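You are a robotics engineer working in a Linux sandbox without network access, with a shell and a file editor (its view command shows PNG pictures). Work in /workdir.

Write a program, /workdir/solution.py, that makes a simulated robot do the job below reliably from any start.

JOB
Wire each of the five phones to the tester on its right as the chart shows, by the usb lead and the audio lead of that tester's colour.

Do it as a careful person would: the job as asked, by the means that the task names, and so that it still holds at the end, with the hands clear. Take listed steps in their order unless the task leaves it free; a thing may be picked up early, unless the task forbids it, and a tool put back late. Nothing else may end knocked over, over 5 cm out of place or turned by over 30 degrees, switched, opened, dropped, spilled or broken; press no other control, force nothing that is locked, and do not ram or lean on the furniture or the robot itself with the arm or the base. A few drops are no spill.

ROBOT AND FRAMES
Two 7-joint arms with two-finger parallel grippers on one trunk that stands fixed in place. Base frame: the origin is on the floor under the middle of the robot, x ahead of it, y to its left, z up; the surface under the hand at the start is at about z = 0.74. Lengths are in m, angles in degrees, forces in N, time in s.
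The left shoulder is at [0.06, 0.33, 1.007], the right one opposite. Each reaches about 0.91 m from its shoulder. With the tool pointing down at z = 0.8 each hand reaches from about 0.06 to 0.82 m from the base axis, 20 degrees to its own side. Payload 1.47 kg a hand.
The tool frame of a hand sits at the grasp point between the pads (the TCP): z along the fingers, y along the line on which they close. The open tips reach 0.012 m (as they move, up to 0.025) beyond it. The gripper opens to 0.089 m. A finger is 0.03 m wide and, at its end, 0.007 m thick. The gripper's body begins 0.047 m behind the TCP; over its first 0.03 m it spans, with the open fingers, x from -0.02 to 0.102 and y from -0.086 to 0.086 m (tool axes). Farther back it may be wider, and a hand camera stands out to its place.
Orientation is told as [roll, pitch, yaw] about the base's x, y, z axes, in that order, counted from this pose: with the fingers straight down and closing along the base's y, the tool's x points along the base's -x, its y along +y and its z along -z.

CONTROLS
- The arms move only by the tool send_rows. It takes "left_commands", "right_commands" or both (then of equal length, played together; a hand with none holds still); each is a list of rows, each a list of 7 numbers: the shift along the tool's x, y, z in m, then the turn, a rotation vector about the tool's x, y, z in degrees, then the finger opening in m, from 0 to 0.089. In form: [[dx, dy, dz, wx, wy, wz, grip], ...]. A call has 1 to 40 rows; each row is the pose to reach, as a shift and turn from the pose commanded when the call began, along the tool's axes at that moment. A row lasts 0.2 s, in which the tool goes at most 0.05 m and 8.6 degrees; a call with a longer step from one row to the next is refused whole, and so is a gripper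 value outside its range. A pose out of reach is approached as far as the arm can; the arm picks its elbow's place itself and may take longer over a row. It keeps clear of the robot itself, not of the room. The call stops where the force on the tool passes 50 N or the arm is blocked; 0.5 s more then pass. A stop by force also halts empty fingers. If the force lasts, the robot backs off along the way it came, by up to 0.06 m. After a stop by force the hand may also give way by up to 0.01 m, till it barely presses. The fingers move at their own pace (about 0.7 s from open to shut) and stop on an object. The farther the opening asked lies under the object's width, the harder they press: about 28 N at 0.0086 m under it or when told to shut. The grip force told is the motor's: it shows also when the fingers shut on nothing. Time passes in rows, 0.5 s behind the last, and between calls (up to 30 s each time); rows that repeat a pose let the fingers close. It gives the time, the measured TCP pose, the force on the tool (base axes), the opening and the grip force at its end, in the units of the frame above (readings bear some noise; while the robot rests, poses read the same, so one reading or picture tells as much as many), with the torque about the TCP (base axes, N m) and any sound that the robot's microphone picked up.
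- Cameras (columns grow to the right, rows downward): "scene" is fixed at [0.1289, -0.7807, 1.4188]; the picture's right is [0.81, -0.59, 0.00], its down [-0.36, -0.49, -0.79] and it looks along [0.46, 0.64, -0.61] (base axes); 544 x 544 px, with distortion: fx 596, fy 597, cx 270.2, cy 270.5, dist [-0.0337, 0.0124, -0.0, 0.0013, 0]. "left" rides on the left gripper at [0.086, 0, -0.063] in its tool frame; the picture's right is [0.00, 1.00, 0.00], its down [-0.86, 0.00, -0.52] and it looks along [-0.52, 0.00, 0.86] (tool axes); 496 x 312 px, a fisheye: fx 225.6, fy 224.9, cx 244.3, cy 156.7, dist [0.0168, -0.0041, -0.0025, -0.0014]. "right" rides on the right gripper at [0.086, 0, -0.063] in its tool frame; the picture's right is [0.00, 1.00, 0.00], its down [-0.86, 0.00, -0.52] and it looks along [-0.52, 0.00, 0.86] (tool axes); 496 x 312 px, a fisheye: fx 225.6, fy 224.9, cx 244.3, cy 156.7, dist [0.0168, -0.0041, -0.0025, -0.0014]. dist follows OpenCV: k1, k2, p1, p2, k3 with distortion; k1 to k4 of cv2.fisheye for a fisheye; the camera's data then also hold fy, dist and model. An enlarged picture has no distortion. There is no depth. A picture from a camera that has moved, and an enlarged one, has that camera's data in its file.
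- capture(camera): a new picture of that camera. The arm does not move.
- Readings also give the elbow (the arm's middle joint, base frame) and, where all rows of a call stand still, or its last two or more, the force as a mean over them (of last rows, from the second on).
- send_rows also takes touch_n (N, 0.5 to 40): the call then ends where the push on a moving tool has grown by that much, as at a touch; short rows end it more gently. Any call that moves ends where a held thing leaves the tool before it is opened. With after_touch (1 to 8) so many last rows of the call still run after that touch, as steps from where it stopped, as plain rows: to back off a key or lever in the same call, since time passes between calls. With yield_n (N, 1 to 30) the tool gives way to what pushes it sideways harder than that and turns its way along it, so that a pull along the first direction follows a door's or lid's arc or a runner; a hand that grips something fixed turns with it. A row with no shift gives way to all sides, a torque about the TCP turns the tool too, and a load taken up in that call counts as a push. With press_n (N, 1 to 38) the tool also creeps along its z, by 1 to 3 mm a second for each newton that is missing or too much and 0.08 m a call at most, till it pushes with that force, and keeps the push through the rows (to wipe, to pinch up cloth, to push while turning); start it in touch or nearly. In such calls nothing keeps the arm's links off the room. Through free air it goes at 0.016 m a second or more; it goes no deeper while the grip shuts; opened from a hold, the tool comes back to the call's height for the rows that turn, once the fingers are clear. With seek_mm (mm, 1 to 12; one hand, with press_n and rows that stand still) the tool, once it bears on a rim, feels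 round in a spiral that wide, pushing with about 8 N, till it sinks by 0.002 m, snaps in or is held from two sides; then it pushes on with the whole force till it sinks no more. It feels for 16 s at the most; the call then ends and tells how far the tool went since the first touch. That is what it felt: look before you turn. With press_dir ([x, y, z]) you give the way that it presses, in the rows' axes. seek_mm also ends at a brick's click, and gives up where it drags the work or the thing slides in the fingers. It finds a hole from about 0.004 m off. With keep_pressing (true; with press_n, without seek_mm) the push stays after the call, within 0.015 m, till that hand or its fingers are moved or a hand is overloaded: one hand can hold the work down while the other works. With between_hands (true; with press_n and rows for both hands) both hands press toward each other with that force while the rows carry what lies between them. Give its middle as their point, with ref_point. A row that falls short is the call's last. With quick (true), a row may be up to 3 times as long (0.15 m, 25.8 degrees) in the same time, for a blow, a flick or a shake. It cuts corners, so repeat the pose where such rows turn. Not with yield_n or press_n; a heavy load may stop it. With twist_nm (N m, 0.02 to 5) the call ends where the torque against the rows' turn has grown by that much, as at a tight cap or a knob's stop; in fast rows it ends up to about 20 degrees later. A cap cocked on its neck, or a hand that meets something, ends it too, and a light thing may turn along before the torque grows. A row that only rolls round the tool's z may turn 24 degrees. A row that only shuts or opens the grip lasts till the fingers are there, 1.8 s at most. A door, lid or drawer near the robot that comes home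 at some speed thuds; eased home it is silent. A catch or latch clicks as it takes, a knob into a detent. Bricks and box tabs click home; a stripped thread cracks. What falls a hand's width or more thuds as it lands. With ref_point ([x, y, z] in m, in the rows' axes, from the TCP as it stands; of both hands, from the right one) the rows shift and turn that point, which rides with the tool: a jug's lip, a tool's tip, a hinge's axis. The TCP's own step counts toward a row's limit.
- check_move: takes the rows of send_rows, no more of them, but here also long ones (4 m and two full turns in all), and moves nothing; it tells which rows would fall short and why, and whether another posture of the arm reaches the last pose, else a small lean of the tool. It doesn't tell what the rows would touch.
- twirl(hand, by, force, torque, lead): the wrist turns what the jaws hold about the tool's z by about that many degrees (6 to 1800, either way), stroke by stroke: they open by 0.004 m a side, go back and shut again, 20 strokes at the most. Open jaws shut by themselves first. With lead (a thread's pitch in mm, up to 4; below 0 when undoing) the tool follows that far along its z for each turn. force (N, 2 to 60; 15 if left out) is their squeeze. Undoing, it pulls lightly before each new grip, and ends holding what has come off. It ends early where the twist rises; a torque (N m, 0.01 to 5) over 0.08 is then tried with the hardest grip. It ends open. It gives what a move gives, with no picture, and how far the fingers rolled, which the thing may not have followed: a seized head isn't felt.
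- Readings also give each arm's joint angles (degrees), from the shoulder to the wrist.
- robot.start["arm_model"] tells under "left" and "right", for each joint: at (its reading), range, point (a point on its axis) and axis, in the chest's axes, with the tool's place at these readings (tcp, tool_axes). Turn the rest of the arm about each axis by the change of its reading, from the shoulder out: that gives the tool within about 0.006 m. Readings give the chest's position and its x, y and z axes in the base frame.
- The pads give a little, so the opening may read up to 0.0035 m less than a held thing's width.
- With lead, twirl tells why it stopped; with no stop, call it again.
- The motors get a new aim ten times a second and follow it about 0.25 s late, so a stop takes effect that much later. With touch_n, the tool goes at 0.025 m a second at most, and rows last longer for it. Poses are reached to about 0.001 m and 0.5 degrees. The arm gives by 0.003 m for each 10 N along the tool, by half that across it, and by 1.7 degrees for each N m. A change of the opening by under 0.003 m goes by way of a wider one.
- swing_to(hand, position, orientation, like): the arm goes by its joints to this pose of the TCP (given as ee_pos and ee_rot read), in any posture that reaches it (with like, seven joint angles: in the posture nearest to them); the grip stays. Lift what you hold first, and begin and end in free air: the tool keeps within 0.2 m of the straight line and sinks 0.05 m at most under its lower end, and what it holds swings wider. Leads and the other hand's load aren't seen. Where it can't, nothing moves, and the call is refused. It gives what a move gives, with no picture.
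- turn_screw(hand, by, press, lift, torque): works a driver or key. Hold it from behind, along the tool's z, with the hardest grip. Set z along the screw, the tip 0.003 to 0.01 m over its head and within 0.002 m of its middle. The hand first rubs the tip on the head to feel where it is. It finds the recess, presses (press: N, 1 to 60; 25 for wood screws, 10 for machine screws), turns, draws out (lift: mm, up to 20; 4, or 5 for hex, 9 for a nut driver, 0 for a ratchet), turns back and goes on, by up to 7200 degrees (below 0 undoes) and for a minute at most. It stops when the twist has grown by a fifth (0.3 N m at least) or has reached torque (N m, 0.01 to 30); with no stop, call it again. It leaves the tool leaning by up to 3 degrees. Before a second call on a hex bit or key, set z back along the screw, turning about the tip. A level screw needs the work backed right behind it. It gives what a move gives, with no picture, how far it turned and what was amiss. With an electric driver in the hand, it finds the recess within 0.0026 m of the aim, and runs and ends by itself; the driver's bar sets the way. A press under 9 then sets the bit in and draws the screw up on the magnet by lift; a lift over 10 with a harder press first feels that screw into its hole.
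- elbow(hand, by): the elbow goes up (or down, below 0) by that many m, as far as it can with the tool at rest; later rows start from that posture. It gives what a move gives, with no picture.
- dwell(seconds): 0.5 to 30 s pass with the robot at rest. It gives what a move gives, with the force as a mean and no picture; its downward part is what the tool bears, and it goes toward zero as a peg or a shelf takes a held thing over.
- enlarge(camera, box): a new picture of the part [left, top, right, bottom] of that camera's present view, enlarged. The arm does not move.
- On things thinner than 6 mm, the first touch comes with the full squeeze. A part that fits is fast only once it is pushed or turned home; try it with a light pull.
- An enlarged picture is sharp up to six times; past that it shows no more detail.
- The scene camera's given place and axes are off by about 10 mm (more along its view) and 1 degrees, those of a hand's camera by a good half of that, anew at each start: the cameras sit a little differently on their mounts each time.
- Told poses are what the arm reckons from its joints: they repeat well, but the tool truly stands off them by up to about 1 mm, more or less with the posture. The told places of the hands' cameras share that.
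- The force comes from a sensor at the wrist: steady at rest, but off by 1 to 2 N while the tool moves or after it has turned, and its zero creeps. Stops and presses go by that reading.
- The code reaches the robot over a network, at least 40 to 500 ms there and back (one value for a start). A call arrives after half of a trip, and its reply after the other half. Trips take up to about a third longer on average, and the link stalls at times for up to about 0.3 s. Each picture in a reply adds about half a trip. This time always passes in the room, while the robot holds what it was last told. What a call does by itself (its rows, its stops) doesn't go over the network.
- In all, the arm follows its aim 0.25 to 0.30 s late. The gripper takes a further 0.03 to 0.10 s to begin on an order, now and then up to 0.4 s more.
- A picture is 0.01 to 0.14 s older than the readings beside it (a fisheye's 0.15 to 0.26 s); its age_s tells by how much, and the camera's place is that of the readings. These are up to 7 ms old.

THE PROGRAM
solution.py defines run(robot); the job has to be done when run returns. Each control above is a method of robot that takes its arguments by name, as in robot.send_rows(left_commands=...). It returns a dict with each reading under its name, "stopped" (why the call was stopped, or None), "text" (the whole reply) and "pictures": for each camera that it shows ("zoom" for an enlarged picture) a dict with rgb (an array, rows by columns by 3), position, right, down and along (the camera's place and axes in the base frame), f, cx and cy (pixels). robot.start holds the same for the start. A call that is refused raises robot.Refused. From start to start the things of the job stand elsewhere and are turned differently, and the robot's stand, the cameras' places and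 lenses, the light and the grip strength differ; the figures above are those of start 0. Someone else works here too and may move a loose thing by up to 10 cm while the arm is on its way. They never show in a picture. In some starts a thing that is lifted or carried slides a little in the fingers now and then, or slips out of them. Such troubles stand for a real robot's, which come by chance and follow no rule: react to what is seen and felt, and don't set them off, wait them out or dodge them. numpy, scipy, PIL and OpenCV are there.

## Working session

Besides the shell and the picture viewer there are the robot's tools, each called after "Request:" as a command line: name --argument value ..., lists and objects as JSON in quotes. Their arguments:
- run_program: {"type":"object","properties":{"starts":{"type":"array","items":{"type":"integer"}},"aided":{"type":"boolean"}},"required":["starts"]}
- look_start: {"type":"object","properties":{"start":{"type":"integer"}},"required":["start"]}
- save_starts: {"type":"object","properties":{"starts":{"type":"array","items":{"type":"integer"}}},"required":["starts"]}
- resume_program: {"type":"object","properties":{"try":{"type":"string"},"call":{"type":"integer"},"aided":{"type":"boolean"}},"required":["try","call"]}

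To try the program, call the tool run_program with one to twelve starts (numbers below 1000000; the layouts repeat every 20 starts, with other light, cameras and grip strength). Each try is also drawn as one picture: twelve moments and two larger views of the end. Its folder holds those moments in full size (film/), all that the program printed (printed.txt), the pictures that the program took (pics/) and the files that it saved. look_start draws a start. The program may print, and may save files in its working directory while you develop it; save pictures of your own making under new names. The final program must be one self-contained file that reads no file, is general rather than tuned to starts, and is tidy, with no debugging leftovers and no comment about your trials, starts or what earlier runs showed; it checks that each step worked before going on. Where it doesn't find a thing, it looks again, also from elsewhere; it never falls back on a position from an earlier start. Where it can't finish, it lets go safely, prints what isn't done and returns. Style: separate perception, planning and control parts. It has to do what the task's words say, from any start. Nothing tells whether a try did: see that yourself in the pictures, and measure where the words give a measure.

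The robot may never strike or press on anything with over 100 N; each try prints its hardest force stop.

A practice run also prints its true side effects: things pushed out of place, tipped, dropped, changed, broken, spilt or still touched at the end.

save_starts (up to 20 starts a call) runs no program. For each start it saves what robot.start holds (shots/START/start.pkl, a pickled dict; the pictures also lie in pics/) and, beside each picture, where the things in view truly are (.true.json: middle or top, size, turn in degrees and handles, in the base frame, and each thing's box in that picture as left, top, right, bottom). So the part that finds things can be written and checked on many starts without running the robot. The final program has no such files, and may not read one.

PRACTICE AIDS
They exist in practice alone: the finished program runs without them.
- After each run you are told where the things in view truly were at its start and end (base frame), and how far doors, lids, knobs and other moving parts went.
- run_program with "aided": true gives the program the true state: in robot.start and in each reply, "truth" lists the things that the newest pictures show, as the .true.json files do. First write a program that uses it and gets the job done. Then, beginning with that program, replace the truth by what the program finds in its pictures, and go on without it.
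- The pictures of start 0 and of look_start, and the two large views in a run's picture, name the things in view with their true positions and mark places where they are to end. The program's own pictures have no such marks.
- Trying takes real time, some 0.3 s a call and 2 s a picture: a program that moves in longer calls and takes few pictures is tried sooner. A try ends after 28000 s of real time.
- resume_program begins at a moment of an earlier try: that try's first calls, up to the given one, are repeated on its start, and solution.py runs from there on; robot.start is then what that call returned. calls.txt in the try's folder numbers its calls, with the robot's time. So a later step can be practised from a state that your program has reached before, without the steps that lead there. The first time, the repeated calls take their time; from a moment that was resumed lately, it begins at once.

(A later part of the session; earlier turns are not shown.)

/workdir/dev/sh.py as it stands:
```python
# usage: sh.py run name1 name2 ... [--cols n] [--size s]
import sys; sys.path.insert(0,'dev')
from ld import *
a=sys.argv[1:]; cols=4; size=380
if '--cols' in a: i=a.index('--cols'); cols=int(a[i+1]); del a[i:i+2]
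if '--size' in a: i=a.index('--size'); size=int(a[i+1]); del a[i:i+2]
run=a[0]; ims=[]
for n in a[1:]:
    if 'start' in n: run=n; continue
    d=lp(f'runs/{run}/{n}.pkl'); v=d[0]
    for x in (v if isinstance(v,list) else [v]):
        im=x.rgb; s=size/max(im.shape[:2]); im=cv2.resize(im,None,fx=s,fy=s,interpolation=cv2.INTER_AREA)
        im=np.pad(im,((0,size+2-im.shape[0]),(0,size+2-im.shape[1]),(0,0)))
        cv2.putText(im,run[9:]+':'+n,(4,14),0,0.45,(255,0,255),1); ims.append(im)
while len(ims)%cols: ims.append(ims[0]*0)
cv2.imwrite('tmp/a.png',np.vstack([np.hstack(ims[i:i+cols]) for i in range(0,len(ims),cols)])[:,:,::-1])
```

```bash
cd /workdir && sed -n 300,600p src/40_plan.py
```

```text
    def doubt(self, step):
        """The cost of trying yet again to plug an end in from where it lies."""
        return sum(2.5 + 1.5 * (side == step.arm.side) for socket, side in self.setbacks if socket == step.end.socket)

    def weariness(self, grasp):
        """The cost of moving the lead yet again, by that grasp."""
        return 1.5 * len(self.landings) + 5 * nearness(grasp.place, self.failed_grasps)


class Progress:
    """What is done and what was tried."""

    def __init__(self, sockets):
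        self.sockets, self.seated, self.records = sockets, set(), defaultdict(Record)

    @property
    def open_sockets(self):
        return [socket for socket in self.sockets if socket not in self.seated]

    def note(self, step, worked):
        record = self.records[step.end.socket.key]
        record.steps += 1
        if isinstance(step, PlugIn) and worked:
            self.seated.add(step.end.socket)
        elif isinstance(step, PlugIn):
            record.setbacks.append((step.end.socket, step.arm.side))
        elif worked:
            record.landings.append(step.landing)
            record.setbacks.clear()
        else:
            record.failed_grasps.append(step.grasp.place)


def nearness(places, spots, radius=0.012):
    """About 1 for each of the spots that lies at a place, fading with the distance."""
    return sum(np.exp(-np.abs((places - spot) / radius) ** 2) for spot in spots)


def cheapest(offers):
    return min(offers, key=lambda offer: offer[0], default=NO_OFFER)


def remembered(method):
    """Keeps the answers of a planner's method, for as long as that planner lives."""
    def answer(planner, *arguments):
        if (method, arguments) not in planner.answers:
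            planner.answers[method, arguments] = method(planner, *arguments)
        return planner.answers[method, arguments]
    return answer


class Planner:
    """Picks the next step from a look at the table. Each way to get on is an offer (cost, step),
    whose cost stands for the risk that it fails or leaves things worse than they are."""

    def __init__(self, table, progress, arms):
        self.table, self.progress, self.records, self.arms = table, progress, progress.records, arms
        self.leads = [lead for colour in COLOURS for lead in table.leads(colour, progress.sockets, progress.seated)]
        self.room, self.answers = Room(table, progress.seated), {}

    def next_step(self):
        """The most promising step, or None."""
        offers = [(cost - URGENCY * lead.half_wired, step) for lead in self.leads if self.may_try(lead)
                  for cost, step in self.offers(lead) if cost < np.inf]
        log('leads', [(l.key[0][0] + l.key[1][0], [e.plug and (cmm(e.plug.middle), round(e.plug.yaw / DEG)) for e in l.ends]) for l in self.leads if self.records[l.key].steps or not l.whole])  #DBG
        log('offers', ' '.join('%s:%.1f' % (getattr(o[1], 'why', '') + short(o[1]), o[0]) for o in sorted(offers, key=lambda o: o[0])[:12]))  #DBG
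        step = cheapest(offers)[1]
        if isinstance(step, PlugIn):
            lead = next(lead for lead in self.leads if step.end in lead.ends)
            step.refuge = LANDING_PLACES[np.argmin(self.plug_landings(lead, step.end) + 100 * ~step.arm.reaches(LANDING_PLACES))]
        return step

    def may_try(self, lead):
        return self.records[lead.key].steps < STEPS_PER_LEAD

    def others(self, lead):
        return [other for other in self.leads if other is not lead]

    @remembered
    def room_without(self, lead):
        return Room(self.table, self.progress.seated, lead)

    def mouths_of(self, lead):
        return 1j * np.array([socket.left for socket in self.progress.sockets if socket.key == lead.key])

    def offers(self, lead):
        """Yields the offers for a lead: to plug it in from where it lies, to carry it to its
        station first, or to lay one of its plugs where it is easier to take."""
        mouths, is_loose = self.mouths_of(lead), not lead.half_wired

        def harms(swept):
            return {other: burden(lead, other) + max(swept * sweeping(lead, mouths, other), is_loose * covering(lead, mouths, other))
                    for other in self.others(lead)}

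        direct = cheapest(self.plug_ins(lead))
        yield self.with_way_cleared(direct, harms(6 * is_loose), lead)
        if is_loose:
            yield self.with_way_cleared(cheapest(self.relays(lead, self.landings_at_station(lead))), harms(0), lead)
        if direct[0] > FAIR_RISK:
            yield self.with_way_cleared(cheapest(self.shifts(lead)), harms(6), lead)

    def with_way_cleared(self, offer, harms, *served):
        """Adds to an offer the harm that each other lead does to it, or, if it is less, the cost of
        getting that lead out of the way of those served; that step then comes first."""
        cost, step = offer
        clearings = []
        for other, harm in harms.items():
            clearing = self.clearing(other, *served) if step and harm > 3 and len(served) < 3 else NO_OFFER
            if clearing[0] < harm:
                clearings.append(clearing)
            cost += min(harm, clearing[0])
        if clearings and len(served) == 1:  #DBG
            first = replace(cheapest(clearings)[1]); first.why = '%s(%.0f)<' % (short(step), offer[0]); return cost, first  #DBG
        return cost, cheapest(clearings)[1] or step

    @remembered
    def clearing(self, lead, *served):
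        """The offer to get a lead out of the way of the leads served."""
        if lead.half_wired or not self.may_try(lead):
            return NO_OFFER
        offer = cheapest([*self.relays(lead, self.landings_aside(lead, served)), self.parking(lead)])
        return self.with_way_cleared(offer, {other: burden(lead, other) for other in self.others(lead)}, *served, lead)

    # ---- Plugging in

    def plug_ins(self, lead):
        """Yields the offers to plug in an end of a lead from where it lies."""
        for end, arm in product(lead.ends, self.arms):
            hold = end.plug and arm.way_to_hold(end.plug, end.socket)
            cost, grasp = plug_grasp(end.plug, hold[0], self.room) if hold else NO_OFFER
            if grasp is None:
                continue
            step = PlugIn(arm, end)
            cost += (8 * lead.is_covered_at(end.plug) + self.records[lead.key].doubt(step) - 6 * hold[1]
                     + 4 * abs(wrap(hold[0] - end.plug.yaw)) + 5 * max(-arm.outwards(1j * end.socket.left), 0))
            yield cost + sum(self.risk_to_other_end(lead, end, other) for other in lead.ends if other is not end), step

    def risk_to_other_end(self, lead, end, other):
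        """The other plug stays where it is and turns away, the more the farther the lead has to go."""
        if other.plug is None:
            return 10
        start, rest = end.plug.middle, other.plug.middle
        way = 1j * end.socket.left - 0.06 - start
        passes_it = ((rest - start) / way).real > 0 and (way.imag > 0) == (rest.imag > start.imag) and abs(way.imag) > 0.02
        travel = (end.socket.left + other.socket.left - start.imag - rest.imag) / 2
        plugs = [plug.middle for colour in COLOURS for plug in self.table.plugs(colour) if plug not in (end.plug, other.plug)]
        return (min(plug_grasp(other.plug, other.plug.yaw, self.room)[0], 9) / 1.5 + 7 * lead.is_covered_at(other.plug)
                + 4 * nearness(rest, plugs, 0.03) + 3 * passes_it + min(np.square(travel / 0.045), 7))

    # ---- The costs of laying things down on each of the LANDING_PLACES

    def landings(self, lead, plug_lefts):
        """For plugs at these offsets from each place."""
        bodies = [LANDING_PLACES[:, None] + lattice(np.arange(-0.024, 0.021, 0.004), [left]) for left in plug_lefts]
        return sum(map(self.room_without(lead).crowding, bodies)) + 3 * nearness(LANDING_PLACES, self.records[lead.key].landings)

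    def plug_landings(self, lead, end):
        """For one plug, which should lie before its socket and away from its lead's other plug."""
        others = [plug.middle for plug in lead.plugs if plug is not end.plug]
        return (self.landings(lead, [0]) + np.abs((LANDING_PLACES + 0.08 - 1j * end.socket.left) / 0.09) ** 2
                + 20 * nearness(LANDING_PLACES, others, 0.03))

    def lead_landings(self, lead, cost_on):
        """For a whole lead; cost_on tells the cost of lying on another loose one."""
        return self.landings(lead, LANDING_LEFTS) + sum(
            cost_on(other) * intrusion(other.course[::6] - LANDING_PLACES[:, None], -0.175, 0.035, 0.06)
            for other in self.others(lead))

    def landings_at_station(self, lead):
        """For a lead that is to be plugged in next. Little is gained if it was laid down there before."""
        best = self.mouths_of(lead).mean() - 0.08
        return (self.lead_landings(lead, lambda other: 8) + np.abs((LANDING_PLACES - best) / 0.05) ** 2
                + 10 * nearness(best, self.records[lead.key].landings, 0.12))

    def landings_aside(self, lead, served):
        """For a lead that has to wait: its bend should be free to take, and no work be left at the stations there."""
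        bends = LANDING_PLACES[:, None] - LANDING_LENGTH + lattice([-0.004, 0.004], np.arange(-0.015, 0.016, 0.005))
        home = self.mouths_of(lead).mean()
        costs = (self.lead_landings(lead, lambda other: 20 if other in served else 4) + 5 * self.room_without(lead).crowding(bends)
                 + np.abs(LANDING_PLACES.imag - home.imag) / 0.15)
        costs += 6 * ~np.any([arm.reaches(bends[:, 0]) & arm.flies_over(home - 0.1) for arm in self.arms], axis=0)
        for colour, middle in {other.colour: self.mouths_of(other).mean() for other in self.leads}.items():
            cost = 60 if colour == served[0].colour else 3 * (colour != lead.colour)
            costs += cost * intrusion(LANDING_PLACES[:, None] - middle, -1, 1, 0.14)
        return costs

    # ---- Moving a lead

    def relays(self, lead, landings):
        """Yields the offers to lift a lead by its very middle, which frees it from the others, and to lay
        it down on top of them. Lifted elsewhere, it would kink."""
        end = next(end for end in lead.ends if end.path is not None)
        middle = (len(end.path) - 1) / 2 if lead.whole else CABLE_LENGTH / 2 / TRACE_STEP
        lift_off = self.lift_off(lead)
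        touch_downs, bends = LANDING_PLACES + HANG_LENGTH - LANDING_LENGTH, LANDING_PLACES - LANDING_LENGTH
        indices = [index for index in range(int(middle) - 1, int(middle) + 3) if end.path[index].real > TABLE_FRONT - OVERHANG]
        grasps = list(cable_grasps(end.path, indices, self.room_without(lead)))
        for arm in (arm for arm in self.arms if arm.flies_over(lift_off)):
            in_reach = arm.flies_over(touch_downs) & arm.reaches(bends - 0.005) & (bends.real > TABLE_FRONT + 0.01)
            costs = np.where(in_reach, landings / 2 + 10 * np.maximum(-arm.outwards(bends), 0), np.inf)
            best = costs.argmin()
            for cost, index, grasp in grasps:
                piece = end.path[index - 8:index + 9]
                lean = arm.lean_at(grasp.place)
                yaw = arm.sign * (15 * DEG + (arm.sign * grasp.yaw - 15 * DEG) % np.pi)
                opens_ahead = arm.sign * ((piece.mean() - grasp.place) / heading(yaw)).imag < 0
                if lean is None or (lean > 7 * DEG and grasp.place.real > TABLE_FRONT) or not opens_ahead:
                    continue
                grasp = replace(grasp, yaw=yaw, **leaning(yaw, lean))
                yield (2 + cost + abs(index - middle) + 3 * (not lead.whole) + 12 * lean + costs[best]
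                       + 10 * max(-arm.outwards(grasp.place), 0) + self.records[lead.key].weariness(grasp),
                       Move(arm, end, grasp, 2 * CABLE_RADIUS, piece, LANDING_PLACES[best],
                            *self.relay_way(grasp, lift_off, touch_downs[best], arm.sign * np.pi / 2)))

    def lift_off(self, lead):
        """The place over which a lead is raised: that of its plugs, or else well behind the cables that may lie
        on it, so that it slips out from under them. Pulled up round one, it would kink."""
        plugs = np.mean([plug.middle for plug in lead.plugs])
        covered = lead.covered.size or any(
            socket.colour == lead.colour and intrusion(lead.course - 1j * socket.left, -LOOP_REACH, 0.05, 0.06)
            for socket in self.progress.seated)
        return complex(min(plugs.real, -0.25 if covered else -0.08), plugs.imag)

    @staticmethod
    def relay_way(grasp, lift_off, touch_down, last_yaw):
        """The way up and the flight of a lead held by its middle: it rises and sinks in arcs round its plugs."""
        angles = np.linspace(0, np.pi / 2, 7)
        arc = list(zip(np.cos(angles), np.sin(angles)))
        rise = [pose_at(lift_off + (grasp.place - lift_off) * cos, HANG_LENGTH * sin, grasp.yaw, roll=grasp.roll * cos)
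                for cos, sin in arc[1:]]
        descent = [pose_at(touch_down - HANG_LENGTH * sin, max(HANG_LENGTH * cos, DRAG_HEIGHT), last_yaw) for cos, sin in arc]
        return [*rise, raised(rise[-1], FLIGHT_HEIGHT)], [raised(descent[0], FLIGHT_HEIGHT), *descent]

    @remembered
    def parking(self, lead):
        """The offer to drag a lead backwards by one leg, till its plugs lie beyond the reach of the loops."""
        return cheapest(offer for end in lead.ends for offer in self.drags(lead, end)) if len(lead.plugs) == 2 else NO_OFFER

    def drags(self, lead, end):
        """A lead that is dragged keeps its shape, and swings round behind the fingers as a trailer does."""
        room, pivot = self.room_without(lead), end.path[24]
        bodies = np.array([plug.at(lattice(np.arange(-0.04, 0.021, 0.005), [-0.005, 0.005])) for plug in lead.plugs])
        fronts = np.array([plug.front for plug in lead.plugs])
        goals = lattice(list(PARKING_LINES), np.arange(-0.1, 0.101, 0.01))
        shifts = np.minimum(goals.real - fronts.real.max(), -0.01) + 1j * goals.imag
        swings = wrap(np.angle(-shifts) - np.angle(end.plug.middle - pivot)) * (1 - np.exp(-np.abs(shifts) / 0.11))
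        shifts += goals.real - (pivot + shifts[:, None] + np.outer(heading(swings), fronts - pivot)).real.max(axis=1)
        costs = np.square(shifts.imag / 0.06) + 2 * np.abs(swings) + [PARKING_LINES[line] for line in goals.real]
        for share, weight in [(0.5, 0.2), (0.75, 0.3), (1, 0.6)]:
            moved = pivot + share * shifts[:, None, None] + heading(share * swings)[:, None, None] * (bodies - pivot)
            costs += weight * room.crowding(moved).sum(axis=1)
        costs += room.crowding(moved.mean(axis=1) - 0.08 * heading(end.plug.yaw + swings)[:, None]) / 3
        costs += 100 * (shifts.real > -0.01)
        for (cost, index, grasp), arm in product(cable_grasps(end.path, range(14, 33), self.room), self.arms):
            targets = pivot + shifts + heading(swings) * (grasp.place - pivot)
            fair = costs + 8 * (arm.outwards(targets) < 0) + 100 * ((arm.outwards(targets) < -0.08) | ~arm.reaches(targets, 0, STEEPEST_LEAN))
            best, yaw = fair.argmin(), wrap(grasp.yaw)
            flip = max((arm.flip_for(grasp.place, yaw + swing) for swing in (0, swings[best])), key=abs)
            leans = arm.lean_at(grasp.place), arm.lean_at(targets[best])
            if None in leans or (flip and max(leans) > 8 * DEG):
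                continue
            first, last = np.cos(flip) * np.array(leans)
            way = [pose_at(grasp.place, DRAG_HEIGHT, yaw + flip, first), pose_at(targets[best], DRAG_HEIGHT, yaw + flip + swings[best], last)]
            yield (7 + cost + np.square((index - 26) / 8) + 8 * sum(leans) + abs(flip) / 3 + fair[best] + self.records[lead.key].weariness(grasp),
                   Move(arm, end, replace(grasp, yaw=yaw + flip, pitch=first), 2 * CABLE_RADIUS,
                        end.path[index - 8:index + 9], fronts.mean() + shifts[best], way))

    def shifts(self, lead):
        """Yields the offers to lay one end down so that it points at the rack. It is held by the plug, or
        else by the cable behind it, and then first drawn out backwards."""
        for end in (end for end in lead.ends if end.path is not None):
            landings = self.plug_landings(lead, end) + 4 * (not lead.half_wired)
            for (cost, grasp, width, to_plug, piece), arm in product(self.grasps_near_plug(lead, end), self.arms):
                targets = LANDING_PLACES - to_plug
                costs = landings + np.where(arm.reaches(targets), np.abs(targets - grasp.place) / 0.1, np.inf)
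                if not arm.reaches(grasp.place):
                    continue
                best, yaw, flip = costs.argmin(), wrap(grasp.yaw), arm.flip_for(grasp.place, grasp.yaw)
                height, drawn = (CARRY_HEIGHT, 0) if width > 2 * CABLE_RADIUS else (DRAG_HEIGHT, 0.03)
                overturn = arm.sign * 20 * DEG * bool(flip)
                way = [pose_at(grasp.place - drawn * heading(yaw), height, yaw + flip), pose_at(targets[best], height, flip + overturn)]
                yield (cost + costs[best] / 2 + 2 * self.records[lead.key].weariness(grasp),
                       Move(arm, end, replace(grasp, yaw=yaw + flip), width, piece, LANDING_PLACES[best], way))

    def grasps_near_plug(self, lead, end):
        """Yields the cost, the grasp, the width of what it takes, its distance from the plug and the piece of lead round it."""
        plug, path = end.plug, end.path
        for cost, index, grasp in cable_grasps(path, range(2, 24), self.room):
            yield 7 + cost + 0.25 * index, grasp, 2 * CABLE_RADIUS, 0.02 + index * TRACE_STEP, path[max(index - 8, 0):index + 9]
        cost, grasp = plug_grasp(plug, plug.yaw, self.room) if plug and not lead.is_covered_at(plug) else NO_OFFER
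        if grasp:
            piece = np.append(np.linspace(plug.middle, plug.tail, 5), path[1:6])
            yield 4 + cost, grasp, PLUGS[plug.kind].width, abs(plug.middle - grasp.place), piece
```

```bash
cd /workdir && cat src/50_control.py
```

```text
# ======================================================================================
# Control: hands
# ======================================================================================

ROW_TIME, ROWS_PER_CALL = 0.2, 40
MAX_STEP, MAX_TURN = 0.045, 8 * DEG
HOVER_HEIGHT = 0.075        # at which the finger tips clear the rack

# Joint angles with the elbow out, which leave the wrist room to turn either way; the second
# set gives the same shape with the shoulder turned round.
POSTURES = [[-75, 48, 112, 110, -36, 95, -135], [105, -48, -68, 110, -36, 95, -135]]
ELBOW_HEIGHTS = (1.16, 1.25)
FOLDED_ELBOW = 155          # degrees, beyond which the hand may meet its own upper arm


class Setback(Exception):
    """A step did not work. The hands let go, and the table is looked at afresh."""


def tool_frame(pose):
    """The TCP and the tool's axes for a pose (x, y, z, roll, pitch, yaw) of the finger tips."""
    axes = turn(*pose[3:]) @ TOOL_DOWN
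    return pose[:3] - FINGER_REACH * axes[:, 2], axes


def along_legs(waypoints, speed, smoothing=2, rest=0):
    """Poses, one for each row, along straight legs; smoothed over some rows, with some at rest after them."""
    waypoints = np.array(waypoints)
    legs = np.diff(waypoints, axis=0)
    turns = np.linalg.norm(legs[:, 3:], axis=1)
    lengths = np.linalg.norm(legs[:, :3], axis=1) + FINGER_REACH * turns
    marks = np.append(0, np.cumsum(np.maximum(lengths / min(speed * ROW_TIME, MAX_STEP), turns / MAX_TURN) + 1e-6))
    count = int(np.ceil(marks[-1]))
    progress = np.arange(2 - smoothing, count + smoothing + rest) / count * marks[-1]
    return np.stack([np.convolve(np.interp(progress, marks, column), np.ones(smoothing) / smoothing, "valid")
                     for column in waypoints.T], axis=1)


class Hand:
    """One arm with its gripper and camera. Poses are those of the middle of the finger tips."""

    def __init__(self, body, side):
        self.body, self.side, self.sign = body, side, SIDES[side]
        self.frame, self.mount_error = Frame(NOMINAL_TABLE_Z * UP), np.zeros(6)
        self.pose = self.measured_pose()
        self.opening = min(self.width, WIDE_OPEN)
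        self.first_sight = body.readings["pictures"][side], self.frame, tool_frame(self.pose)

    def reading(self, name):
        return self.body.readings[f"{self.side}_{name}"]

    @property
    def width(self):
        return self.reading("grip_width")

    def use_frame(self, frame, mount_error):
        self.frame, self.mount_error = frame, mount_error
        self.pose = self.measured_pose()

    def measured_pose(self):
        angles = np.radians(self.reading("ee_rot"))
        angles[2] = own_yaw(self.side, angles[2] - self.frame.yaw)
        return np.append(self.frame.from_base(self.reading("ee_pos")) - FINGER_REACH * turn(*angles) @ UP, angles)

    def is_at(self, pose, slack=1):
        gap = self.measured_pose() - pose
        return np.linalg.norm(gap[:3]) < slack * 3 * MM and np.linalg.norm(wrap(gap[3:])) < slack * 1.5 * DEG

    def rows(self, poses):
        origin, axes = tool_frame(self.pose)
        rows = []
        for tcp, new_axes in map(tool_frame, poses):
            twist = Rotation.from_matrix(axes.T @ new_axes).as_rotvec(degrees=True)
            rows.append([*((tcp - origin) @ axes).tolist(), *twist.tolist(), float(self.opening)])
        return rows

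    def go(self, *waypoints, speed=0.2, smoothing=2, rest=0, **options):
        """Moves through the waypoints; tells whether it got there."""
        return self.body.play({self: along_legs([self.pose, *waypoints], speed, smoothing, rest)}, **options)

    def grip(self, opening, *waypoints, speed=0.12):
        """Sets the fingers, then moves on through the waypoints, if any; gives the opening reached."""
        self.opening = min(opening, WIDE_OPEN)
        path = along_legs([self.pose, *waypoints], speed) if waypoints else [self.pose]
        self.body.play({self: np.array([self.pose, *path])})
        return self.width

    def way_to(self, pose):
        """Waypoints to a pose, led in by a rise clear of the rack if the hand is low."""
        return [raised(self.pose, HOVER_HEIGHT), pose] if self.pose[2] < 0.055 else [pose]

    def catch_up(self, pose):
        """Gets the hand to a pose that it may have fallen short of. Close to the shoulder it first makes
        room by going ahead; elsewhere a lower elbow gives the wrist more room."""
        for attempt in range(3):
            self.pose = self.measured_pose()
            if self.is_at(pose):
                break
            if attempt and self.reading("joint angles")[3] > FOLDED_ELBOW and self.pose[2] > 0.02:
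                self.go(advanced(self.pose, 0.04))
                self.body.call("elbow", hand=self.side, by=0.04)
            elif attempt:
                self.body.call("elbow", hand=self.side, by=-0.03)
            self.go(*self.way_to(pose), rest=2)
        self.pose = self.measured_pose()
        return self.is_at(pose)

    def mend_posture(self):
        """Swings the arm into its working posture if it is in another one. The hand must be high up."""
        angles = self.reading("joint angles")
        if angles[1] > 0 > angles[6] and ELBOW_HEIGHTS[0] < self.reading("elbow")[2] < ELBOW_HEIGHTS[1]:
            return
        for posture in POSTURES:
            try:
                self.body.call("swing_to", hand=self.side, position=list(self.reading("ee_pos")),
                               orientation=list(self.reading("ee_rot")), like=posture)
                break
            except Setback as e:
                log('swing refused', e)  #DBG
                continue
        log('swung', self.side, angles, self.reading("joint angles"), self.reading("elbow"), self.body.readings['time'], self.body.readings['stopped'])  #DBG
        self.pose = self.measured_pose()

    def view_of(self, picture):
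        return View(picture, self.frame, self.mount_error)

    def look(self):
        return self.view_of(self.body.robot.capture(camera=self.side)["pictures"][self.side])

    def look_at(self, points):
        """An enlarged view that holds these points, as far as the camera sees them."""
        tcp, axes = tool_frame(self.measured_pose())
        picture, first_frame, (first_tcp, first_axes) = self.first_sight
        as_at_first = first_tcp + (np.reshape(points, (-1, 3)) - tcp) @ axes @ first_axes.T
        pixels = View(picture, first_frame, self.mount_error).project(as_at_first)
        size = np.array(picture["rgb"].shape[1::-1])
        low = np.clip(pixels.min(axis=0), 0, size - 30)
        high = np.clip(pixels.max(axis=0), low + 30, size)
        box = [int(value) for value in (*low, *high)]
        return self.view_of(self.body.robot.enlarge(camera=self.side, box=box)["pictures"]["zoom"])


class Body:
    """The link to the robot, with its newest readings."""

    def __init__(self, robot):
        self.robot, self.readings = robot, robot.start
        self.pop_heard = False      # as when a plug is pulled out
        self.hands = {side: Hand(self, side) for side in SIDES}

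    def call(self, control, **arguments):
        try:
            self.readings = getattr(self.robot, control)(**arguments)
        except self.robot.Refused as refusal:
            raise Setback(f"a move was refused: {refusal}") from refusal
        self.pop_heard |= self.heard("pop")

    def heard(self, sound):
        return sound in str(self.readings.get("heard"))

    def play(self, paths, **options):
        """Plays paths of poses for one hand or both; tells whether they ran to their ends."""
        length = max(map(len, paths.values()))
        turns_far = any(np.ptp(path[:, 5]) > 160 * DEG for path in paths.values())
        for indices in np.array_split(np.arange(length), np.ceil(length / (20 if turns_far else ROWS_PER_CALL))):
            parts = {hand: path[np.minimum(indices, len(path) - 1)] for hand, path in paths.items()}
            self.call("send_rows", **{f"{hand.side}_commands": hand.rows(part) for hand, part in parts.items()}, **options)
            arrived = not self.readings["stopped"] and all(hand.is_at(part[-1], slack=3) for hand, part in parts.items())
            for hand, part in parts.items():
                hand.pose = part[-1] if arrived else hand.measured_pose()
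                log('   ', hand.side[0], '%.1f' % self.readings['time'], len(part), mm(part[-1]), 'err', mm(hand.measured_pose() - part[-1]), 'F', np.round(hand.reading('contact_force'), 1), 'w %.1f' % (hand.width * 1000), np.round(hand.reading('joint angles')).astype(int), 'e%.2f' % hand.reading('elbow')[2], (self.readings['stopped'] or '')[:110], self.readings.get('heard', ''), '' if arrived or self.readings['stopped'] else 'SHORT ' + self.readings['text'][:300].replace('\n', ' '))  #DBG
            if not arrived:
                return False
        return True

    def travel(self, goals):
        """Takes empty hands through free air to their poses, and lets them come to rest.
        Gives the hands that got there."""
        self.play({hand: along_legs([hand.pose, *hand.way_to(goal)], speed=0.22, rest=2) for hand, goal in goals.items()})
        return [hand for hand, goal in goals.items() if hand.catch_up(goal)]
```

```bash
cd /workdir && cat src/60_skills.py
```

```text
# ======================================================================================
# Control: the steps of the job
# ======================================================================================

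TOUCH_FORCE, SNAG_FORCE, PUSH_FORCE = 4, 6, 16
PARTING_HEIGHT = BODY_HEIGHT + 2.5 * MM
READY_GAP = 0.046           # between the face and a plug that is being aimed
DEEPEST_SAG = 0.014         # of a cable that lies beyond the table's edge
STEEPEST_PITCH = -27 * DEG  # of a hand before a socket
SWING_ROWS = 4              # in which a hanging lead swings to and fro
ROUNDS = 130

# For the pictures in which the rack is sought: ahead and aside of the robot, height, and pitch in degrees.
SEARCH_POSES = [(0.44, 0.25, 0.29, -10), (0.36, 0.16, 0.33, -20), (0.48, 0.32, 0.30, -10)]
# For the pictures that calibrate a hand's camera: station, distance, height, then yaw, pitch and roll in degrees.
CALIBRATION_POSES = [(1, 0.17, 0.17, 0, -10, 0), (1, 0.07, 0.07, -15, -5, 0), (1, 0.07, 0.07, 45, -5, 0),
                     (1, 0.07, 0.07, 0, -10, 18), (1, 0.07, 0.07, 0, -10, -18), (1, 0.07, 0.07, 0, -32, 0),
                     (2, 0.07, 0.06, 0, 0, 0), (1, 0.07, 0.06, 0, 0, 0)]
# For the pictures of the table: the left hand's place, height and pitch in degrees, and how far aside it looks.
SURVEY_POSES = [(-0.14 + 0.24j, 0.28, 15, (0.12, 0.37)), (-0.17 + 0.29j, 0.30, 10, (0.15, 0.46)),
                (-0.10 + 0.20j, 0.30, 20, (0.10, 0.40))]
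# For the pictures of a wired station: the hand's offset from it, and how far a plug that is home may seem to stand out.
SEAT_CHECKS = [(-0.02, 1.2 * MM), (-0.04 + 0.03j, 1.6 * MM), (-0.03 - 0.02j, 2.2 * MM)]


class Worker:
    """Carries out the steps that the planner picks, and checks each of them."""

    def __init__(self, robot):
        self.body = Body(robot)
        self.hands = list(self.body.hands.values())
        self.progress = self.arms = None

    # ---- Getting one's bearings

    def set_up(self):
        """Finds the rack and calibrates the hands' cameras on its sockets, from one place or another."""
        views = []
        for ahead, aside, height, pitch in SEARCH_POSES:
            for hand in self.hands:
                hand.use_frame(Frame(NOMINAL_TABLE_Z * UP), np.zeros(6))
                hand.opening = WIDE_OPEN
            self.rise({hand: pose_at(complex(ahead, hand.sign * aside), height, pitch=pitch * DEG) for hand in self.hands})
            views += [hand.look() for hand in self.hands]
            found = find_rack(views) or find_rack(views[-2:])
            log('rack', found)  #DBG
            if found and self.calibrate_on(*found):
                return
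        raise Setback("the rack of stations is not to be seen")

    def calibrate_on(self, rack, colours):
        sockets, shots = sockets_of(colours), []
        for hand in self.hands:
            hand.use_frame(rack, hand.mount_error)
        for station, distance, height, *angles in CALIBRATION_POSES:
            yaw, pitch, roll = np.radians(angles)
            middles = {hand: 1j * hand.sign * station * STATION_PITCH for hand in self.hands}
            self.body.travel({hand: pose_at(middle - distance * heading(hand.sign * yaw), height,
                                            hand.sign * yaw, pitch, hand.sign * roll) for hand, middle in middles.items()})
            shots += [(hand.side, hand.look_at(above(middle + np.array([-0.08j, 0.08j]), SOCKET_HEIGHT)).picture,
                       [socket for socket in sockets if abs(socket.left - middle.imag) < 0.07])
                      for hand, middle in middles.items()]
        fitted = calibrate(rack, shots)
        log('cal', fitted and [(f.origin, round(f.yaw / DEG, 2), e) for f, e in fitted.values()])  #DBG
        save('cal', (rack, shots, fitted))  #DBG
        if fitted:
            self.progress, self.arms = Progress(sockets), [Arm(side, fitted["left"][0]) for side in SIDES]
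            for hand in self.hands:
                hand.use_frame(*fitted[hand.side])
        return bool(fitted)

    # ---- Looking and getting about

    def rise(self, goals):
        """Takes the hands to poses high over the table, where the arms can be put in order."""
        for hand in self.hands:
            if hand.pose[2] > 0.24:
                hand.mend_posture()
        self.body.travel(goals)

    def approach(self, hand, goal):
        """Brings one empty hand to its work while the other gets out of its way."""
        other, = (other for other in self.hands if other is not hand)
        aside = pose_at(under(other.frame.from_base([0.42, other.sign * 0.44, 0])), 0.3, yaw=other.sign * 20 * DEG)
        if hand not in self.body.travel({hand: goal, other: aside}):
            raise Setback("the hand did not get to its place")

    def survey(self, variant):
        """Looks at the whole table from above, with both hands."""
        place, height, pitch, asides = SURVEY_POSES[variant % len(SURVEY_POSES)]
        for hand in self.hands:
            hand.opening = WIDE_OPEN if hand.pose[2] > 0.055 else hand.opening
        self.body.travel({hand: pose_at(complex(place.real, hand.sign * place.imag), height, pitch=pitch * DEG)
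                          for hand in self.hands})
        views = [hand.look_at(above(lattice([-0.37, 0], [hand.sign * aside]), 0)) for hand in self.hands for aside in asides]
        for hand in self.hands:
            if hand.pose[2] > 0.24:
                hand.mend_posture()
        half_width = max(asides) + 0.19
        save('survey', (views, set(self.progress.seated), half_width))  #DBG
        return Table(views, Grid(complex(-0.41, -half_width), complex(-0.004, half_width), 0.8 * MM))

    def look_closely(self, hand, pose, height, expected=()):
        """Hovers over a pose with open fingers and looks at what lies there."""
        place, yaw = under(pose), pose[5]
        hand.opening = 0.06
        self.approach(hand, raised(pose, HOVER_HEIGHT))
        view = hand.look_at(above(place + lattice([-0.05, 0.045], [-0.045, 0.045]) * heading(yaw), 0))
        low, high = place - 0.06 - 0.06j, place + 0.06 + 0.06j
        save('close', (view, low, high, height, set(self.progress.seated)))  #DBG
        return Table([view], Grid(low, complex(min(high.real, -0.004), high.imag), 0.4 * MM), height, expected)

    def check_seats(self, sockets):
        """Looks at these sockets from above, and again from elsewhere while one looks wrong;
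        gives those in which a plug is seated."""
        seated = set(sockets)
        for colour in dict.fromkeys(socket.colour for socket in sockets):
            doubtful = [socket for socket in sockets if socket.colour == colour]
            for offset, limit in SEAT_CHECKS:
                try:
                    doubtful = doubtful and self.check_station(doubtful, offset, limit)
                except Setback as e:
                    log('SETBACK seat', e)  #DBG
                    self.let_go()
            seated -= set(doubtful)
        return seated

    def check_station(self, sockets, offset, limit):
        """Gives those of the sockets whose plugs are missing or stand out; the latter are pushed on."""
        middle = 1j * np.mean([socket.left for socket in sockets])
        arm = max(self.arms, key=lambda arm: arm.outwards(middle))
        hand = self.body.hands[arm.side]
        self.approach(hand, pose_at(middle + offset, 0.13))
        view = hand.look_at(above(middle + lattice([-0.04], [-0.08, 0.08]), SOCKET_HEIGHT))
        save('seat', (view, sockets))  #DBG
        gaps = {socket: seat_gap(view, socket) for socket in sockets}
        log('gaps', sockets[0].colour, [(s.kind, g and round(g * 1e3, 1)) for s, g in gaps.items()])  #DBG
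        for socket in (socket for socket, gap in gaps.items() if gap and gap > limit):
            self.press_home(arm, socket, gaps[socket])
        return [socket for socket, gap in gaps.items() if gap is None or gap > limit]

    # ---- Taking and letting go

    def take(self, hand, grasp, depth=4 * MM):
        """Goes down round a thing, to the grasp's height or till the fingers feel the table, and shuts
        them; gives its width. Fingers that land on its edge try again, opened wider."""
        def sink():
            hand.go(grasp.pose(grasp.height or -depth), speed=0.01, smoothing=1, touch_n=TOUCH_FORCE)

        def is_above(height):
            return hand.measured_pose()[2] > grasp.pose(height)[2]

        if self.come_down(hand, grasp) if grasp.entry is None else self.part_cables(hand, grasp):
            sink()
        if is_above(4.5 * MM) and not is_above(0.015):
            hand.go(raised(hand.pose, hand.pose[2] + 4 * MM), smoothing=1)
            hand.grip(grasp.opening + 9 * MM)
            sink()
        if is_above(6.5 * MM):
            raise Setback("the fingers did not get down to the table")
        return hand.grip(0.0)

    def come_down(self, hand, grasp):
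        """Brings open fingers down round a thing, to just over the table; tells whether they got there."""
        near, low = grasp.pose(0.02), grasp.pose(0.008)
        hand.opening = grasp.opening
        return self.body.play({hand: np.vstack([along_legs([hand.pose, raised(near, 0.05), near], speed=0.08),
                                                along_legs([near, low], speed=0.04)])})

    def part_cables(self, hand, grasp):
        """Brings shut fingers down beside raised cables and over a plug, and opens them there, so that
        no cable gets between them; tells whether they got there."""
        beside = replace(grasp, place=grasp.entry).pose(PARTING_HEIGHT)
        hand.opening = 1 * MM
        if not hand.go(raised(beside, 0.05), speed=0.06, rest=1):
            return False
        if not hand.go(beside, speed=0.025, smoothing=1, touch_n=TOUCH_FORCE):
            hand.go(raised(hand.pose, hand.pose[2] + 2 * MM), smoothing=1)
        hand.go(raised(grasp.pose(0), hand.pose[2]), speed=0.025, smoothing=1, touch_n=TOUCH_FORCE)
        hand.grip(grasp.opening)
        return True

    def carry(self, hand, *waypoints):
        """Moves what a hand holds, gently enough that a snagged cable pulls no plug out."""
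        width = hand.width
        if hand.pose[2] < 5 * MM:
            hand.go(raised(hand.pose, 7 * MM), speed=0.03, smoothing=1)
        if hand.width < 0.6 * width or not hand.go(*waypoints, speed=0.05, smoothing=1, rest=1, touch_n=SNAG_FORCE):
            raise Setback("the lead is caught or has slipped")
        if hand.width < 0.6 * width:
            raise Setback("the lead has slipped")

    def put_down(self, hand):
        """Lowers to the table what a hand holds, opens the fingers and raises them."""
        if hand.width > 0.8 * MM and hand.pose[2] > 5 * MM:
            hand.go(raised(hand.pose, 2 * MM), touch_n=TOUCH_FORCE)
        self.release(hand)

    def release(self, hand):
        hand.grip(hand.width + 5 * MM, raised(hand.pose, max(hand.pose[2], HOVER_HEIGHT)))

    def let_go(self):
        """Ends whatever the hands were doing; what they hold is put down clear of the rack."""
        for hand in self.hands:
            if hand.opening == 0:
                if hand.pose[2] > 0.02 and hand.pose[0] > -0.06:
                    hand.go(advanced(hand.pose, -0.06 - hand.pose[0]), speed=0.04)
                self.put_down(hand)
            elif hand.pose[2] < 0.055:
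                hand.go(raised(hand.pose, HOVER_HEIGHT))

    # ---- Moving a lead

    def move(self, step):
        hand, grasp = self.body.hands[step.arm.side], step.grasp
        table = self.look_closely(hand, grasp.pose(0), CABLE_RADIUS)
        shift = find_cable_again(table, step.end.socket.colour, step.piece)
        log('move', short(step), 'grasp', cmm(grasp.place), round(grasp.yaw / DEG), 'open %.1f' % (grasp.opening * 1000), grasp.height, 'shift', shift is not None and cmm(shift), 'landing', cmm(step.landing))  #DBG
        if shift is None:
            raise Setback("the lead is no longer where it was")
        width = self.take(hand, replace(grasp, place=grasp.place + shift), depth=DEEPEST_SAG)
        if not 0.27 * step.width < width < step.width + 1.1 * MM:
            raise Setback("the fingers did not get just that lead")
        self.carry(hand, *step.way)
        if step.flight and not hand.go(*step.flight, speed=0.14, smoothing=SWING_ROWS):
            raise Setback("the lead has slipped")
        self.put_down(hand)

    # ---- Plugging in

    def plug_in(self, step):
        hand, socket = self.body.hands[step.arm.side], step.end.socket
        reach = self.take_plug(hand, step)
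        ready = advanced(np.append(socket.point - reach, [0, hand.pose[4], 0]), -READY_GAP + 0.1 * hand.pose[4])
        self.carry(hand, raised(hand.pose, CARRY_HEIGHT), raised(ready, CARRY_HEIGHT), ready)
        home = self.aim(hand, socket, reach)
        snapped = home is not None and self.push_home(hand, socket, home)
        if not snapped and hand.width > 6 * MM:
            hand.go(advanced(hand.pose, ready[0] - hand.pose[0]), speed=0.04)
            self.carry(hand, raised(hand.pose, CARRY_HEIGHT), pose_at(step.refuge - GRASP_BACK / 3, CARRY_HEIGHT, 0, hand.pose[4]))
            raise Setback("the plug did not go in")
        self.release(hand)
        if not snapped and not self.check_seats([socket]):
            raise Setback("the plug has slipped")

    def take_plug(self, hand, step):
        """Finds the plug again and takes it; gives the way from the finger tips to the front of its body."""
        plug, socket, record = step.end.plug, step.end.socket, self.progress.records[step.end.socket.key]
        pose = pose_at(plug.at(plug.length / 2 - GRASP_BACK), 0, *step.arm.way_to_hold(plug, socket))
        table = self.look_closely(hand, pose, BODY_HEIGHT / 2, [plug])
        alike = [seen for seen in table.plugs(plug.colour) if abs(seen.middle - plug.middle) < 0.015
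                 or seen.unlikeness(socket.kind) < plug.unlikeness(socket.kind) + 2]
        log('close', short(step), 'was', cmm(plug.middle), round(plug.yaw / DEG), [(cmm(p.middle), round(p.yaw / DEG), '%.1fx%.1f m%.2f' % (p.length * 1e3, p.width * 1e3, p.misfit)) for p in table.plugs(plug.colour)])  #DBG
        if not alike:
            raise Setback("the plug is no longer where it was")
        plug = min(alike, key=lambda seen: abs(seen.middle - plug.middle) / 0.01 + seen.unlikeness(socket.kind))
        hold, room = step.arm.way_to_hold(plug, socket), Room(table, self.progress.seated)
        grasp = hold and plug_grasp(plug, hold[0], room)[1]
        if not grasp:
            raise Setback("the plug cannot be taken as it lies")
        if len(record.setbacks) % 2 == 0:
            grasp = parting_grasp(plug, grasp, socket, room)
        grasp = replace(grasp, pitch=hold[1])
        log('grasp', 'open %.1f' % (grasp.opening * 1000), grasp.height, np.round(np.degrees(hold)), '' if grasp.entry is None else 'PART %.0f' % (1000 * ((grasp.entry - grasp.place) / heading(grasp.yaw)).imag))  #DBG
        width = self.take(hand, grasp)
        on_its_side = abs(width - BODY_HEIGHT) < 1.1 * MM
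        if on_its_side and socket.kind != "audio":
            self.tip_over(hand, step.refuge, (-1) ** record.steps)
            raise Setback("the plug lay on its side")
        if not on_its_side and abs(width - PLUGS[socket.kind].width) > 1.1 * MM:
            raise Setback("the fingers did not get just the plug")
        tips, height = hand.measured_pose(), PLUGS[socket.kind].width if on_its_side else BODY_HEIGHT
        if grasp.entry is not None:
            self.carry(hand, replace(grasp, place=grasp.entry).pose(7 * MM))
        return np.array([((plug.front - under(tips)) / heading(plug.yaw)).real, 0, height / 2 - tips[2]])

    def tip_over(self, hand, place, way):
        """Lets a plug that is held on its side down aslant, to the left or the right, so that it comes to lie flat."""
        aslant = pose_at(place, 0.032, hand.sign * 5 * DEG, roll=way * 40 * DEG)
        self.carry(hand, raised(hand.pose, CARRY_HEIGHT), raised(aslant, CARRY_HEIGHT), aslant)
        hand.grip(0.025, pose_at(place, HOVER_HEIGHT))

    def aim(self, hand, socket, reach):
        """Looks at a held plug and its socket; gives the pose at which it will be home and level,
        or None if it is not in the fingers as it should be."""
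        pitch = hand.pose[4]
        hand.pose = hand.measured_pose()
        front = hand.pose[:3] + reach
        view = hand.look_at([*above(under(front) + lattice([-0.04], [-0.015, 0.015]), front[2]), socket.point + 0.014 * UP])
        save('held', (view, None, socket, front))  #DBG
        held = find_held_plug(view, socket, front)
        if held is None:
            return None
        contrast, mouth = find_socket(view, socket, 3 * MM)
        log('held', 'reach', mm(reach), 'plug', mm(held[0] - front), 'droop %.1f' % (held[1] / DEG), 'mouth', contrast > LEAST_CONTRAST and mm(mouth - socket.point))  #DBG
        front, droop = held
        tilt = max(-droop, STEEPEST_PITCH - pitch) if abs(droop) > 2.5 * DEG else 0
        target = above(1j * (mouth[1] if contrast > LEAST_CONTRAST else socket.left), SOCKET_HEIGHT)
        return np.append(target - turn(pitch=tilt) @ (front - hand.pose[:3]), [0, pitch + tilt, 0])

    def push(self, hand, home, *lead_in):
        """Pushes on towards a pose and a little beyond; tells whether the plug snapped in."""
        start = [hand.pose, *lead_in]
        path = along_legs([start[-1], advanced(home, 7 * MM)], 0.01, smoothing=1)
        self.body.play({hand: np.vstack([along_legs(start, 0.025, smoothing=1), path]) if lead_in else path}, touch_n=PUSH_FORCE)
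        log('push', self.body.heard("snap"), mm(hand.measured_pose() - home))  #DBG
        return self.body.heard("snap")

    def seek(self, hand, home):
        """Feels round for the mouth with a plug that bears on the rim; tells whether it snapped in."""
        ahead = tool_frame(hand.pose)[1][0]
        self.body.play({hand: hand.pose[None]}, press_n=PUSH_FORCE, seek_mm=4, press_dir=ahead.tolist())
        hand.pose = hand.measured_pose()
        log('seek', self.body.heard("snap"), mm(hand.measured_pose() - home))  #DBG
        return self.body.heard("snap")

    def push_home(self, hand, socket, home):
        """Pushes the plug in; tells whether it snapped home. One that jams on its way is let go for a moment,
        so that its socket lines it up."""
        shape = PLUGS[socket.kind]
        entered = home[0] - 0.55 * shape.pin_length
        snapped = self.push(hand, home, advanced(home, -shape.pin_length - 5 * MM))
        if not snapped and hand.pose[0] < entered and hand.width > 6 * MM:
            snapped = self.seek(hand, home)
        for _ in range(2):
            if not snapped and hand.pose[0] > entered and hand.width > 6 * MM:
                hand.go(advanced(hand.measured_pose(), -1.5 * MM), smoothing=1)
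                hand.grip(hand.width + 3 * MM, np.append(hand.pose[0] - 2 * MM, home[1:]))
                snapped = hand.grip(0.0) > 6 * MM and self.push(hand, home)
        hand.go(hand.measured_pose(), smoothing=1)
        return snapped

    def press_home(self, arm, socket, gap):
        """Takes a plug that stands out of its socket and pushes it on. If it does not snap, it is drawn
        out, which frees a cable that may be pinched before it, and put in again."""
        hand, pitch = self.body.hands[arm.side], min(arm.pitches_at(socket), key=abs, default=0.0)
        home = pose_at(1j * socket.left - GRASP_BACK - 4 * MM, SOCKET_HEIGHT - 3 * MM, 0, pitch)
        hand.opening = PLUGS[socket.kind].width + 5 * MM
        self.approach(hand, raised(advanced(home, -gap), HOVER_HEIGHT))
        if hand.go(advanced(home, -gap), touch_n=TOUCH_FORCE) and hand.grip(0.0) > 6 * MM:
            if not self.push(hand, home):
                hand.go(advanced(home, -READY_GAP), speed=0.02, smoothing=1, rest=3)
                if not self.push_home(hand, socket, home):
                    raise Setback("the plug did not go in again")
            hand.go(hand.measured_pose(), smoothing=1)
        self.release(hand)

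    # ---- The whole job

    def attempt(self, step):
        """Carries out a step; tells whether it worked."""
        try:
            self.move(step) if isinstance(step, Move) else self.plug_in(step)
        except Setback as setback:
            log('SETBACK', short(step), setback)  #DBG
            self.let_go()
            return False
        return True

    def work(self):
        self.set_up()
        vain_looks = 0
        for _ in range(ROUNDS):
            step = Planner(self.survey(vain_looks), self.progress, self.arms).next_step()
            if step:
                worked = self.attempt(step)
                self.progress.note(step, worked)
            if self.body.pop_heard:
                self.body.pop_heard = False
                log('POP')  #DBG
                self.progress.seated = self.check_seats([socket for socket in self.progress.sockets if socket in self.progress.seated])
            vain_looks = 0 if step else vain_looks + 1
            if not self.progress.open_sockets or vain_looks == len(SURVEY_POSES):
                believed, self.progress.seated = self.progress.seated, self.check_seats(self.progress.sockets)
                if self.progress.seated == believed or not self.progress.open_sockets:
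                    break
                vain_looks = 0

    def withdraw(self):
        self.let_go()
        self.body.travel({hand: pose_at(under(hand.frame.from_base([0.42, hand.sign * 0.28, 0])), 0.3, hand.sign * 10 * DEG)
                          for hand in self.hands})


def run(robot):
    worker = Worker(robot)
    for part in (worker.work, worker.withdraw):
        try:
            part()
        except (Setback, robot.Refused) as trouble:
            print(f"Broke off: {trouble}.")
    if worker.progress is None:
        print("Not done: no lead is plugged in.")
    else:
        print("\n".join(f"Not done: {socket}." for socket in worker.progress.open_sockets) or "All plugs are seated.")
```

```bash
cd /workdir && sed -n 735,766p runs/028_start107/log.txt | cut -c1-220; python3 dev/sh.py 028_start107 close36 held19 close37 seat04 --cols 4; python3 dev/sv.py 028:107 @130,140 33-38 2>&1 | tail -2; ls -t tmp | head -3
```

```text
    l 1317.1 1 [-16.8 348.7 30.5 0.3 0.4 -0.1] err [0.0 0.0 0.0 0.0 0.0 0.0] F [-0.9 -0.1 -0.6] w 12.3 [ -38   52   58   97  -50   62 -143] e1.17   
    l 1318.8 4 [-16.8 348.7 75.0 0.3 0.4 -0.1] err [0.6 1.2 0.0 -0.5 -0.2 0.0] F [-0.1  0.3 -0.3] w 17.7 [ -40   48   62   96  -46   65 -145] e1.18   
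    l 1321.5 10 [-140.0 240.0 280.0 0.0 15.0 0.0] err [-0.4 1.1 0.2 -0.1 -0.6 -0.1] F [ 0.5  0.  -0.1] w 88.5 [ -34   34   76   83  -23   99 -140] e1.24   
    r 1321.5 10 [-140.0 -240.0 280.0 0.0 15.0 0.0] err [-0.3 -0.3 -0.4 -0.2 0.1 -0.1] F [-0.1 -0.1 -0.2] w 88.8 [ -64   36   88   90  -30  103 -155] e1.24   
saved survey 35 wall 1996
leads [('yu', [('(-80.7,224.0)', 32), ('(-113.9,212.5)', 30)])]
offers yup/lr:8.8 yut/l:10.7 yut/lb:12.5
    l 1329.1 24 [-219.0 125.4 75.0 0.0 0.0 160.5] err [-1.0 -0.1 0.4 0.3 -0.2 0.2] F [-1.5  0.4  1.9] w 59.7 [-12  18  52 125 -20  46  33] e1.28   
    r 1329.1 24 [-230.6 -348.2 300.0 0.0 0.0 -20.0] err [-0.1 0.2 -0.4 0.2 0.0 0.2] F [ 0.1 -0.2 -0.1] w 88.8 [-118   46  126  118  -35   93 -144] e1.23   
saved close 35 wall 2002
move yup/lr grasp (-219.0,125.4) 161 open 15.5 None shift (-0.5,-0.5) landing (-115.0,164.0)
    l 1331.7 8 [-219.5 124.9 8.0 0.0 0.0 160.5] err [-0.0 -0.3 -0.1 -0.1 -0.1 -0.3] F [-1.6  0.4  2.3] w 15.6 [ -6  28  44 126 -32  38  41] e1.25   
    l 1334.0 12 [-219.5 124.9 -14.0 0.0 0.0 160.5] err [0.0 -0.8 12.4 0.0 0.0 -0.3] F [ 0.3 -0.3 -0.2] w 15.6 [ -4  29  43 125 -33  37  42] e1.25 stopped in row 8 (left hand): the force on the tool changed by as much as 
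    l 1335.5 2 [-219.5 124.1 -1.6 0.0 0.0 160.2] err [0.0 -0.1 -0.1 0.0 0.0 0.0] F [ 0.  -0.4 -0.5] w 2.4 [ -4  29  43 125 -33  37  42] e1.25   
    l 1336.5 2 [-219.5 124.1 7.0 0.0 0.0 160.2] err [0.7 0.7 -0.2 -0.1 0.0 0.0] F [-0.1 -0.2 -0.6] w 2.4 [ -5  28  44 126 -32  38  41] e1.25   
    l 1347.6 27 [-250.0 218.2 220.0 0.0 0.0 160.5] err [-0.1 0.0 0.3 0.0 0.0 0.2] F [ 0.1  0.2 -0.7] w 2.4 [-20 -21  46 128  16  68  -2] e1.29   
    l 1352.9 23 [-268.0 164.0 12.0 0.0 0.0 90.0] err [-0.6 0.7 -0.1 0.0 0.0 0.2] F [ 0.6 -0.2 -0.6] w 2.4 [-13  16  50 140 -24  32 -34] e1.28   
    l 1354.0 2 [-268.0 164.0 2.0 0.0 0.0 90.0] err [0.0 0.3 -0.1 0.0 0.0 0.2] F [ 0.  -0.5 -0.3] w 2.4 [-11  18  48 140 -26  31 -32] e1.28   
    l 1356.1 6 [-268.0 164.0 75.0 0.0 0.0 90.0] err [0.2 0.8 0.2 0.0 0.0 0.3] F [-0.1 -0.1  0.1] w 7.2 [-21   2  60 139  -2  40 -50] e1.30   
    l 1359.8 15 [-140.0 240.0 280.0 0.0 15.0 0.0] err [-0.5 0.7 0.2 0.1 0.0 0.2] F [ 1.2 -0.3 -1.2] w 88.5 [ -22   23   53   83  -10   97 -149] e1.27   
    r 1359.8 15 [-140.0 -240.0 280.0 0.0 15.0 0.0] err [0.1 -0.1 0.1 0.1 0.0 0.0] F [ 0.1  0.3 -0.4] w 88.8 [ -64   33   86   90  -27  102 -157] e1.25   
swung left [-22.2, 22.6, 53.2, 82.6, -10.4, 96.6, -149.0] [-35.1, 38.5, 81.0, 81.6, -27.9, 102.1, -135.9] [0.2439, 0.3961, 1.2311] 1362.3 None
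swung right [-64.0, 33.0, 85.6, 89.9, -27.1, 101.5, -157.3] [-63.6, 44.8, 95.3, 88.7, -37.1, 107.4, -149.4] [0.1971, -0.4891, 1.2179] 1363.5 None
saved survey 36 wall 2046
leads [('yu', [('(-113.2,121.4)', -4), ('(-116.4,190.2)', 22)])]
offers yut/l:4.4 yup/lr:15.1
    l 1366.9 9 [-120.6 188.5 75.0 0.0 0.0 21.9] err [-0.5 -2.1 -0.3 -0.2 0.4 0.0] F [ 0.5 -0.5 -0.9] w 59.7 [ -31   41   66  111  -44   59 -103] e1.22   
    r 1366.9 9 [-230.6 -348.2 300.0 0.0 0.0 -20.0] err [-0.2 0.5 -0.2 -0.1 0.1 0.0] F [-0.1  0.1 -0.1] w 88.8 [-110   54  125  117  -42   99 -137] e1.20   
saved close 36 wall 2050
close yut/l was (-116.4,190.2) 22 [('(-116.7,190.9)', 25, '27.2x20.7 m0.31')]
grasp open 38.7 0.003 [25.  0.] PART -4
    l 1369.0 5 [-119.0 185.4 50.0 0.0 0.0 25.1] err [0.4 0.7 0.4 -0.1 0.0 -0.1] F [ 0.4 -0.4 -0.9] w 0.0 [-28  42  63 111 -46  56 -98] e1.21   
mem.log
sol_cur.py
a.png
```

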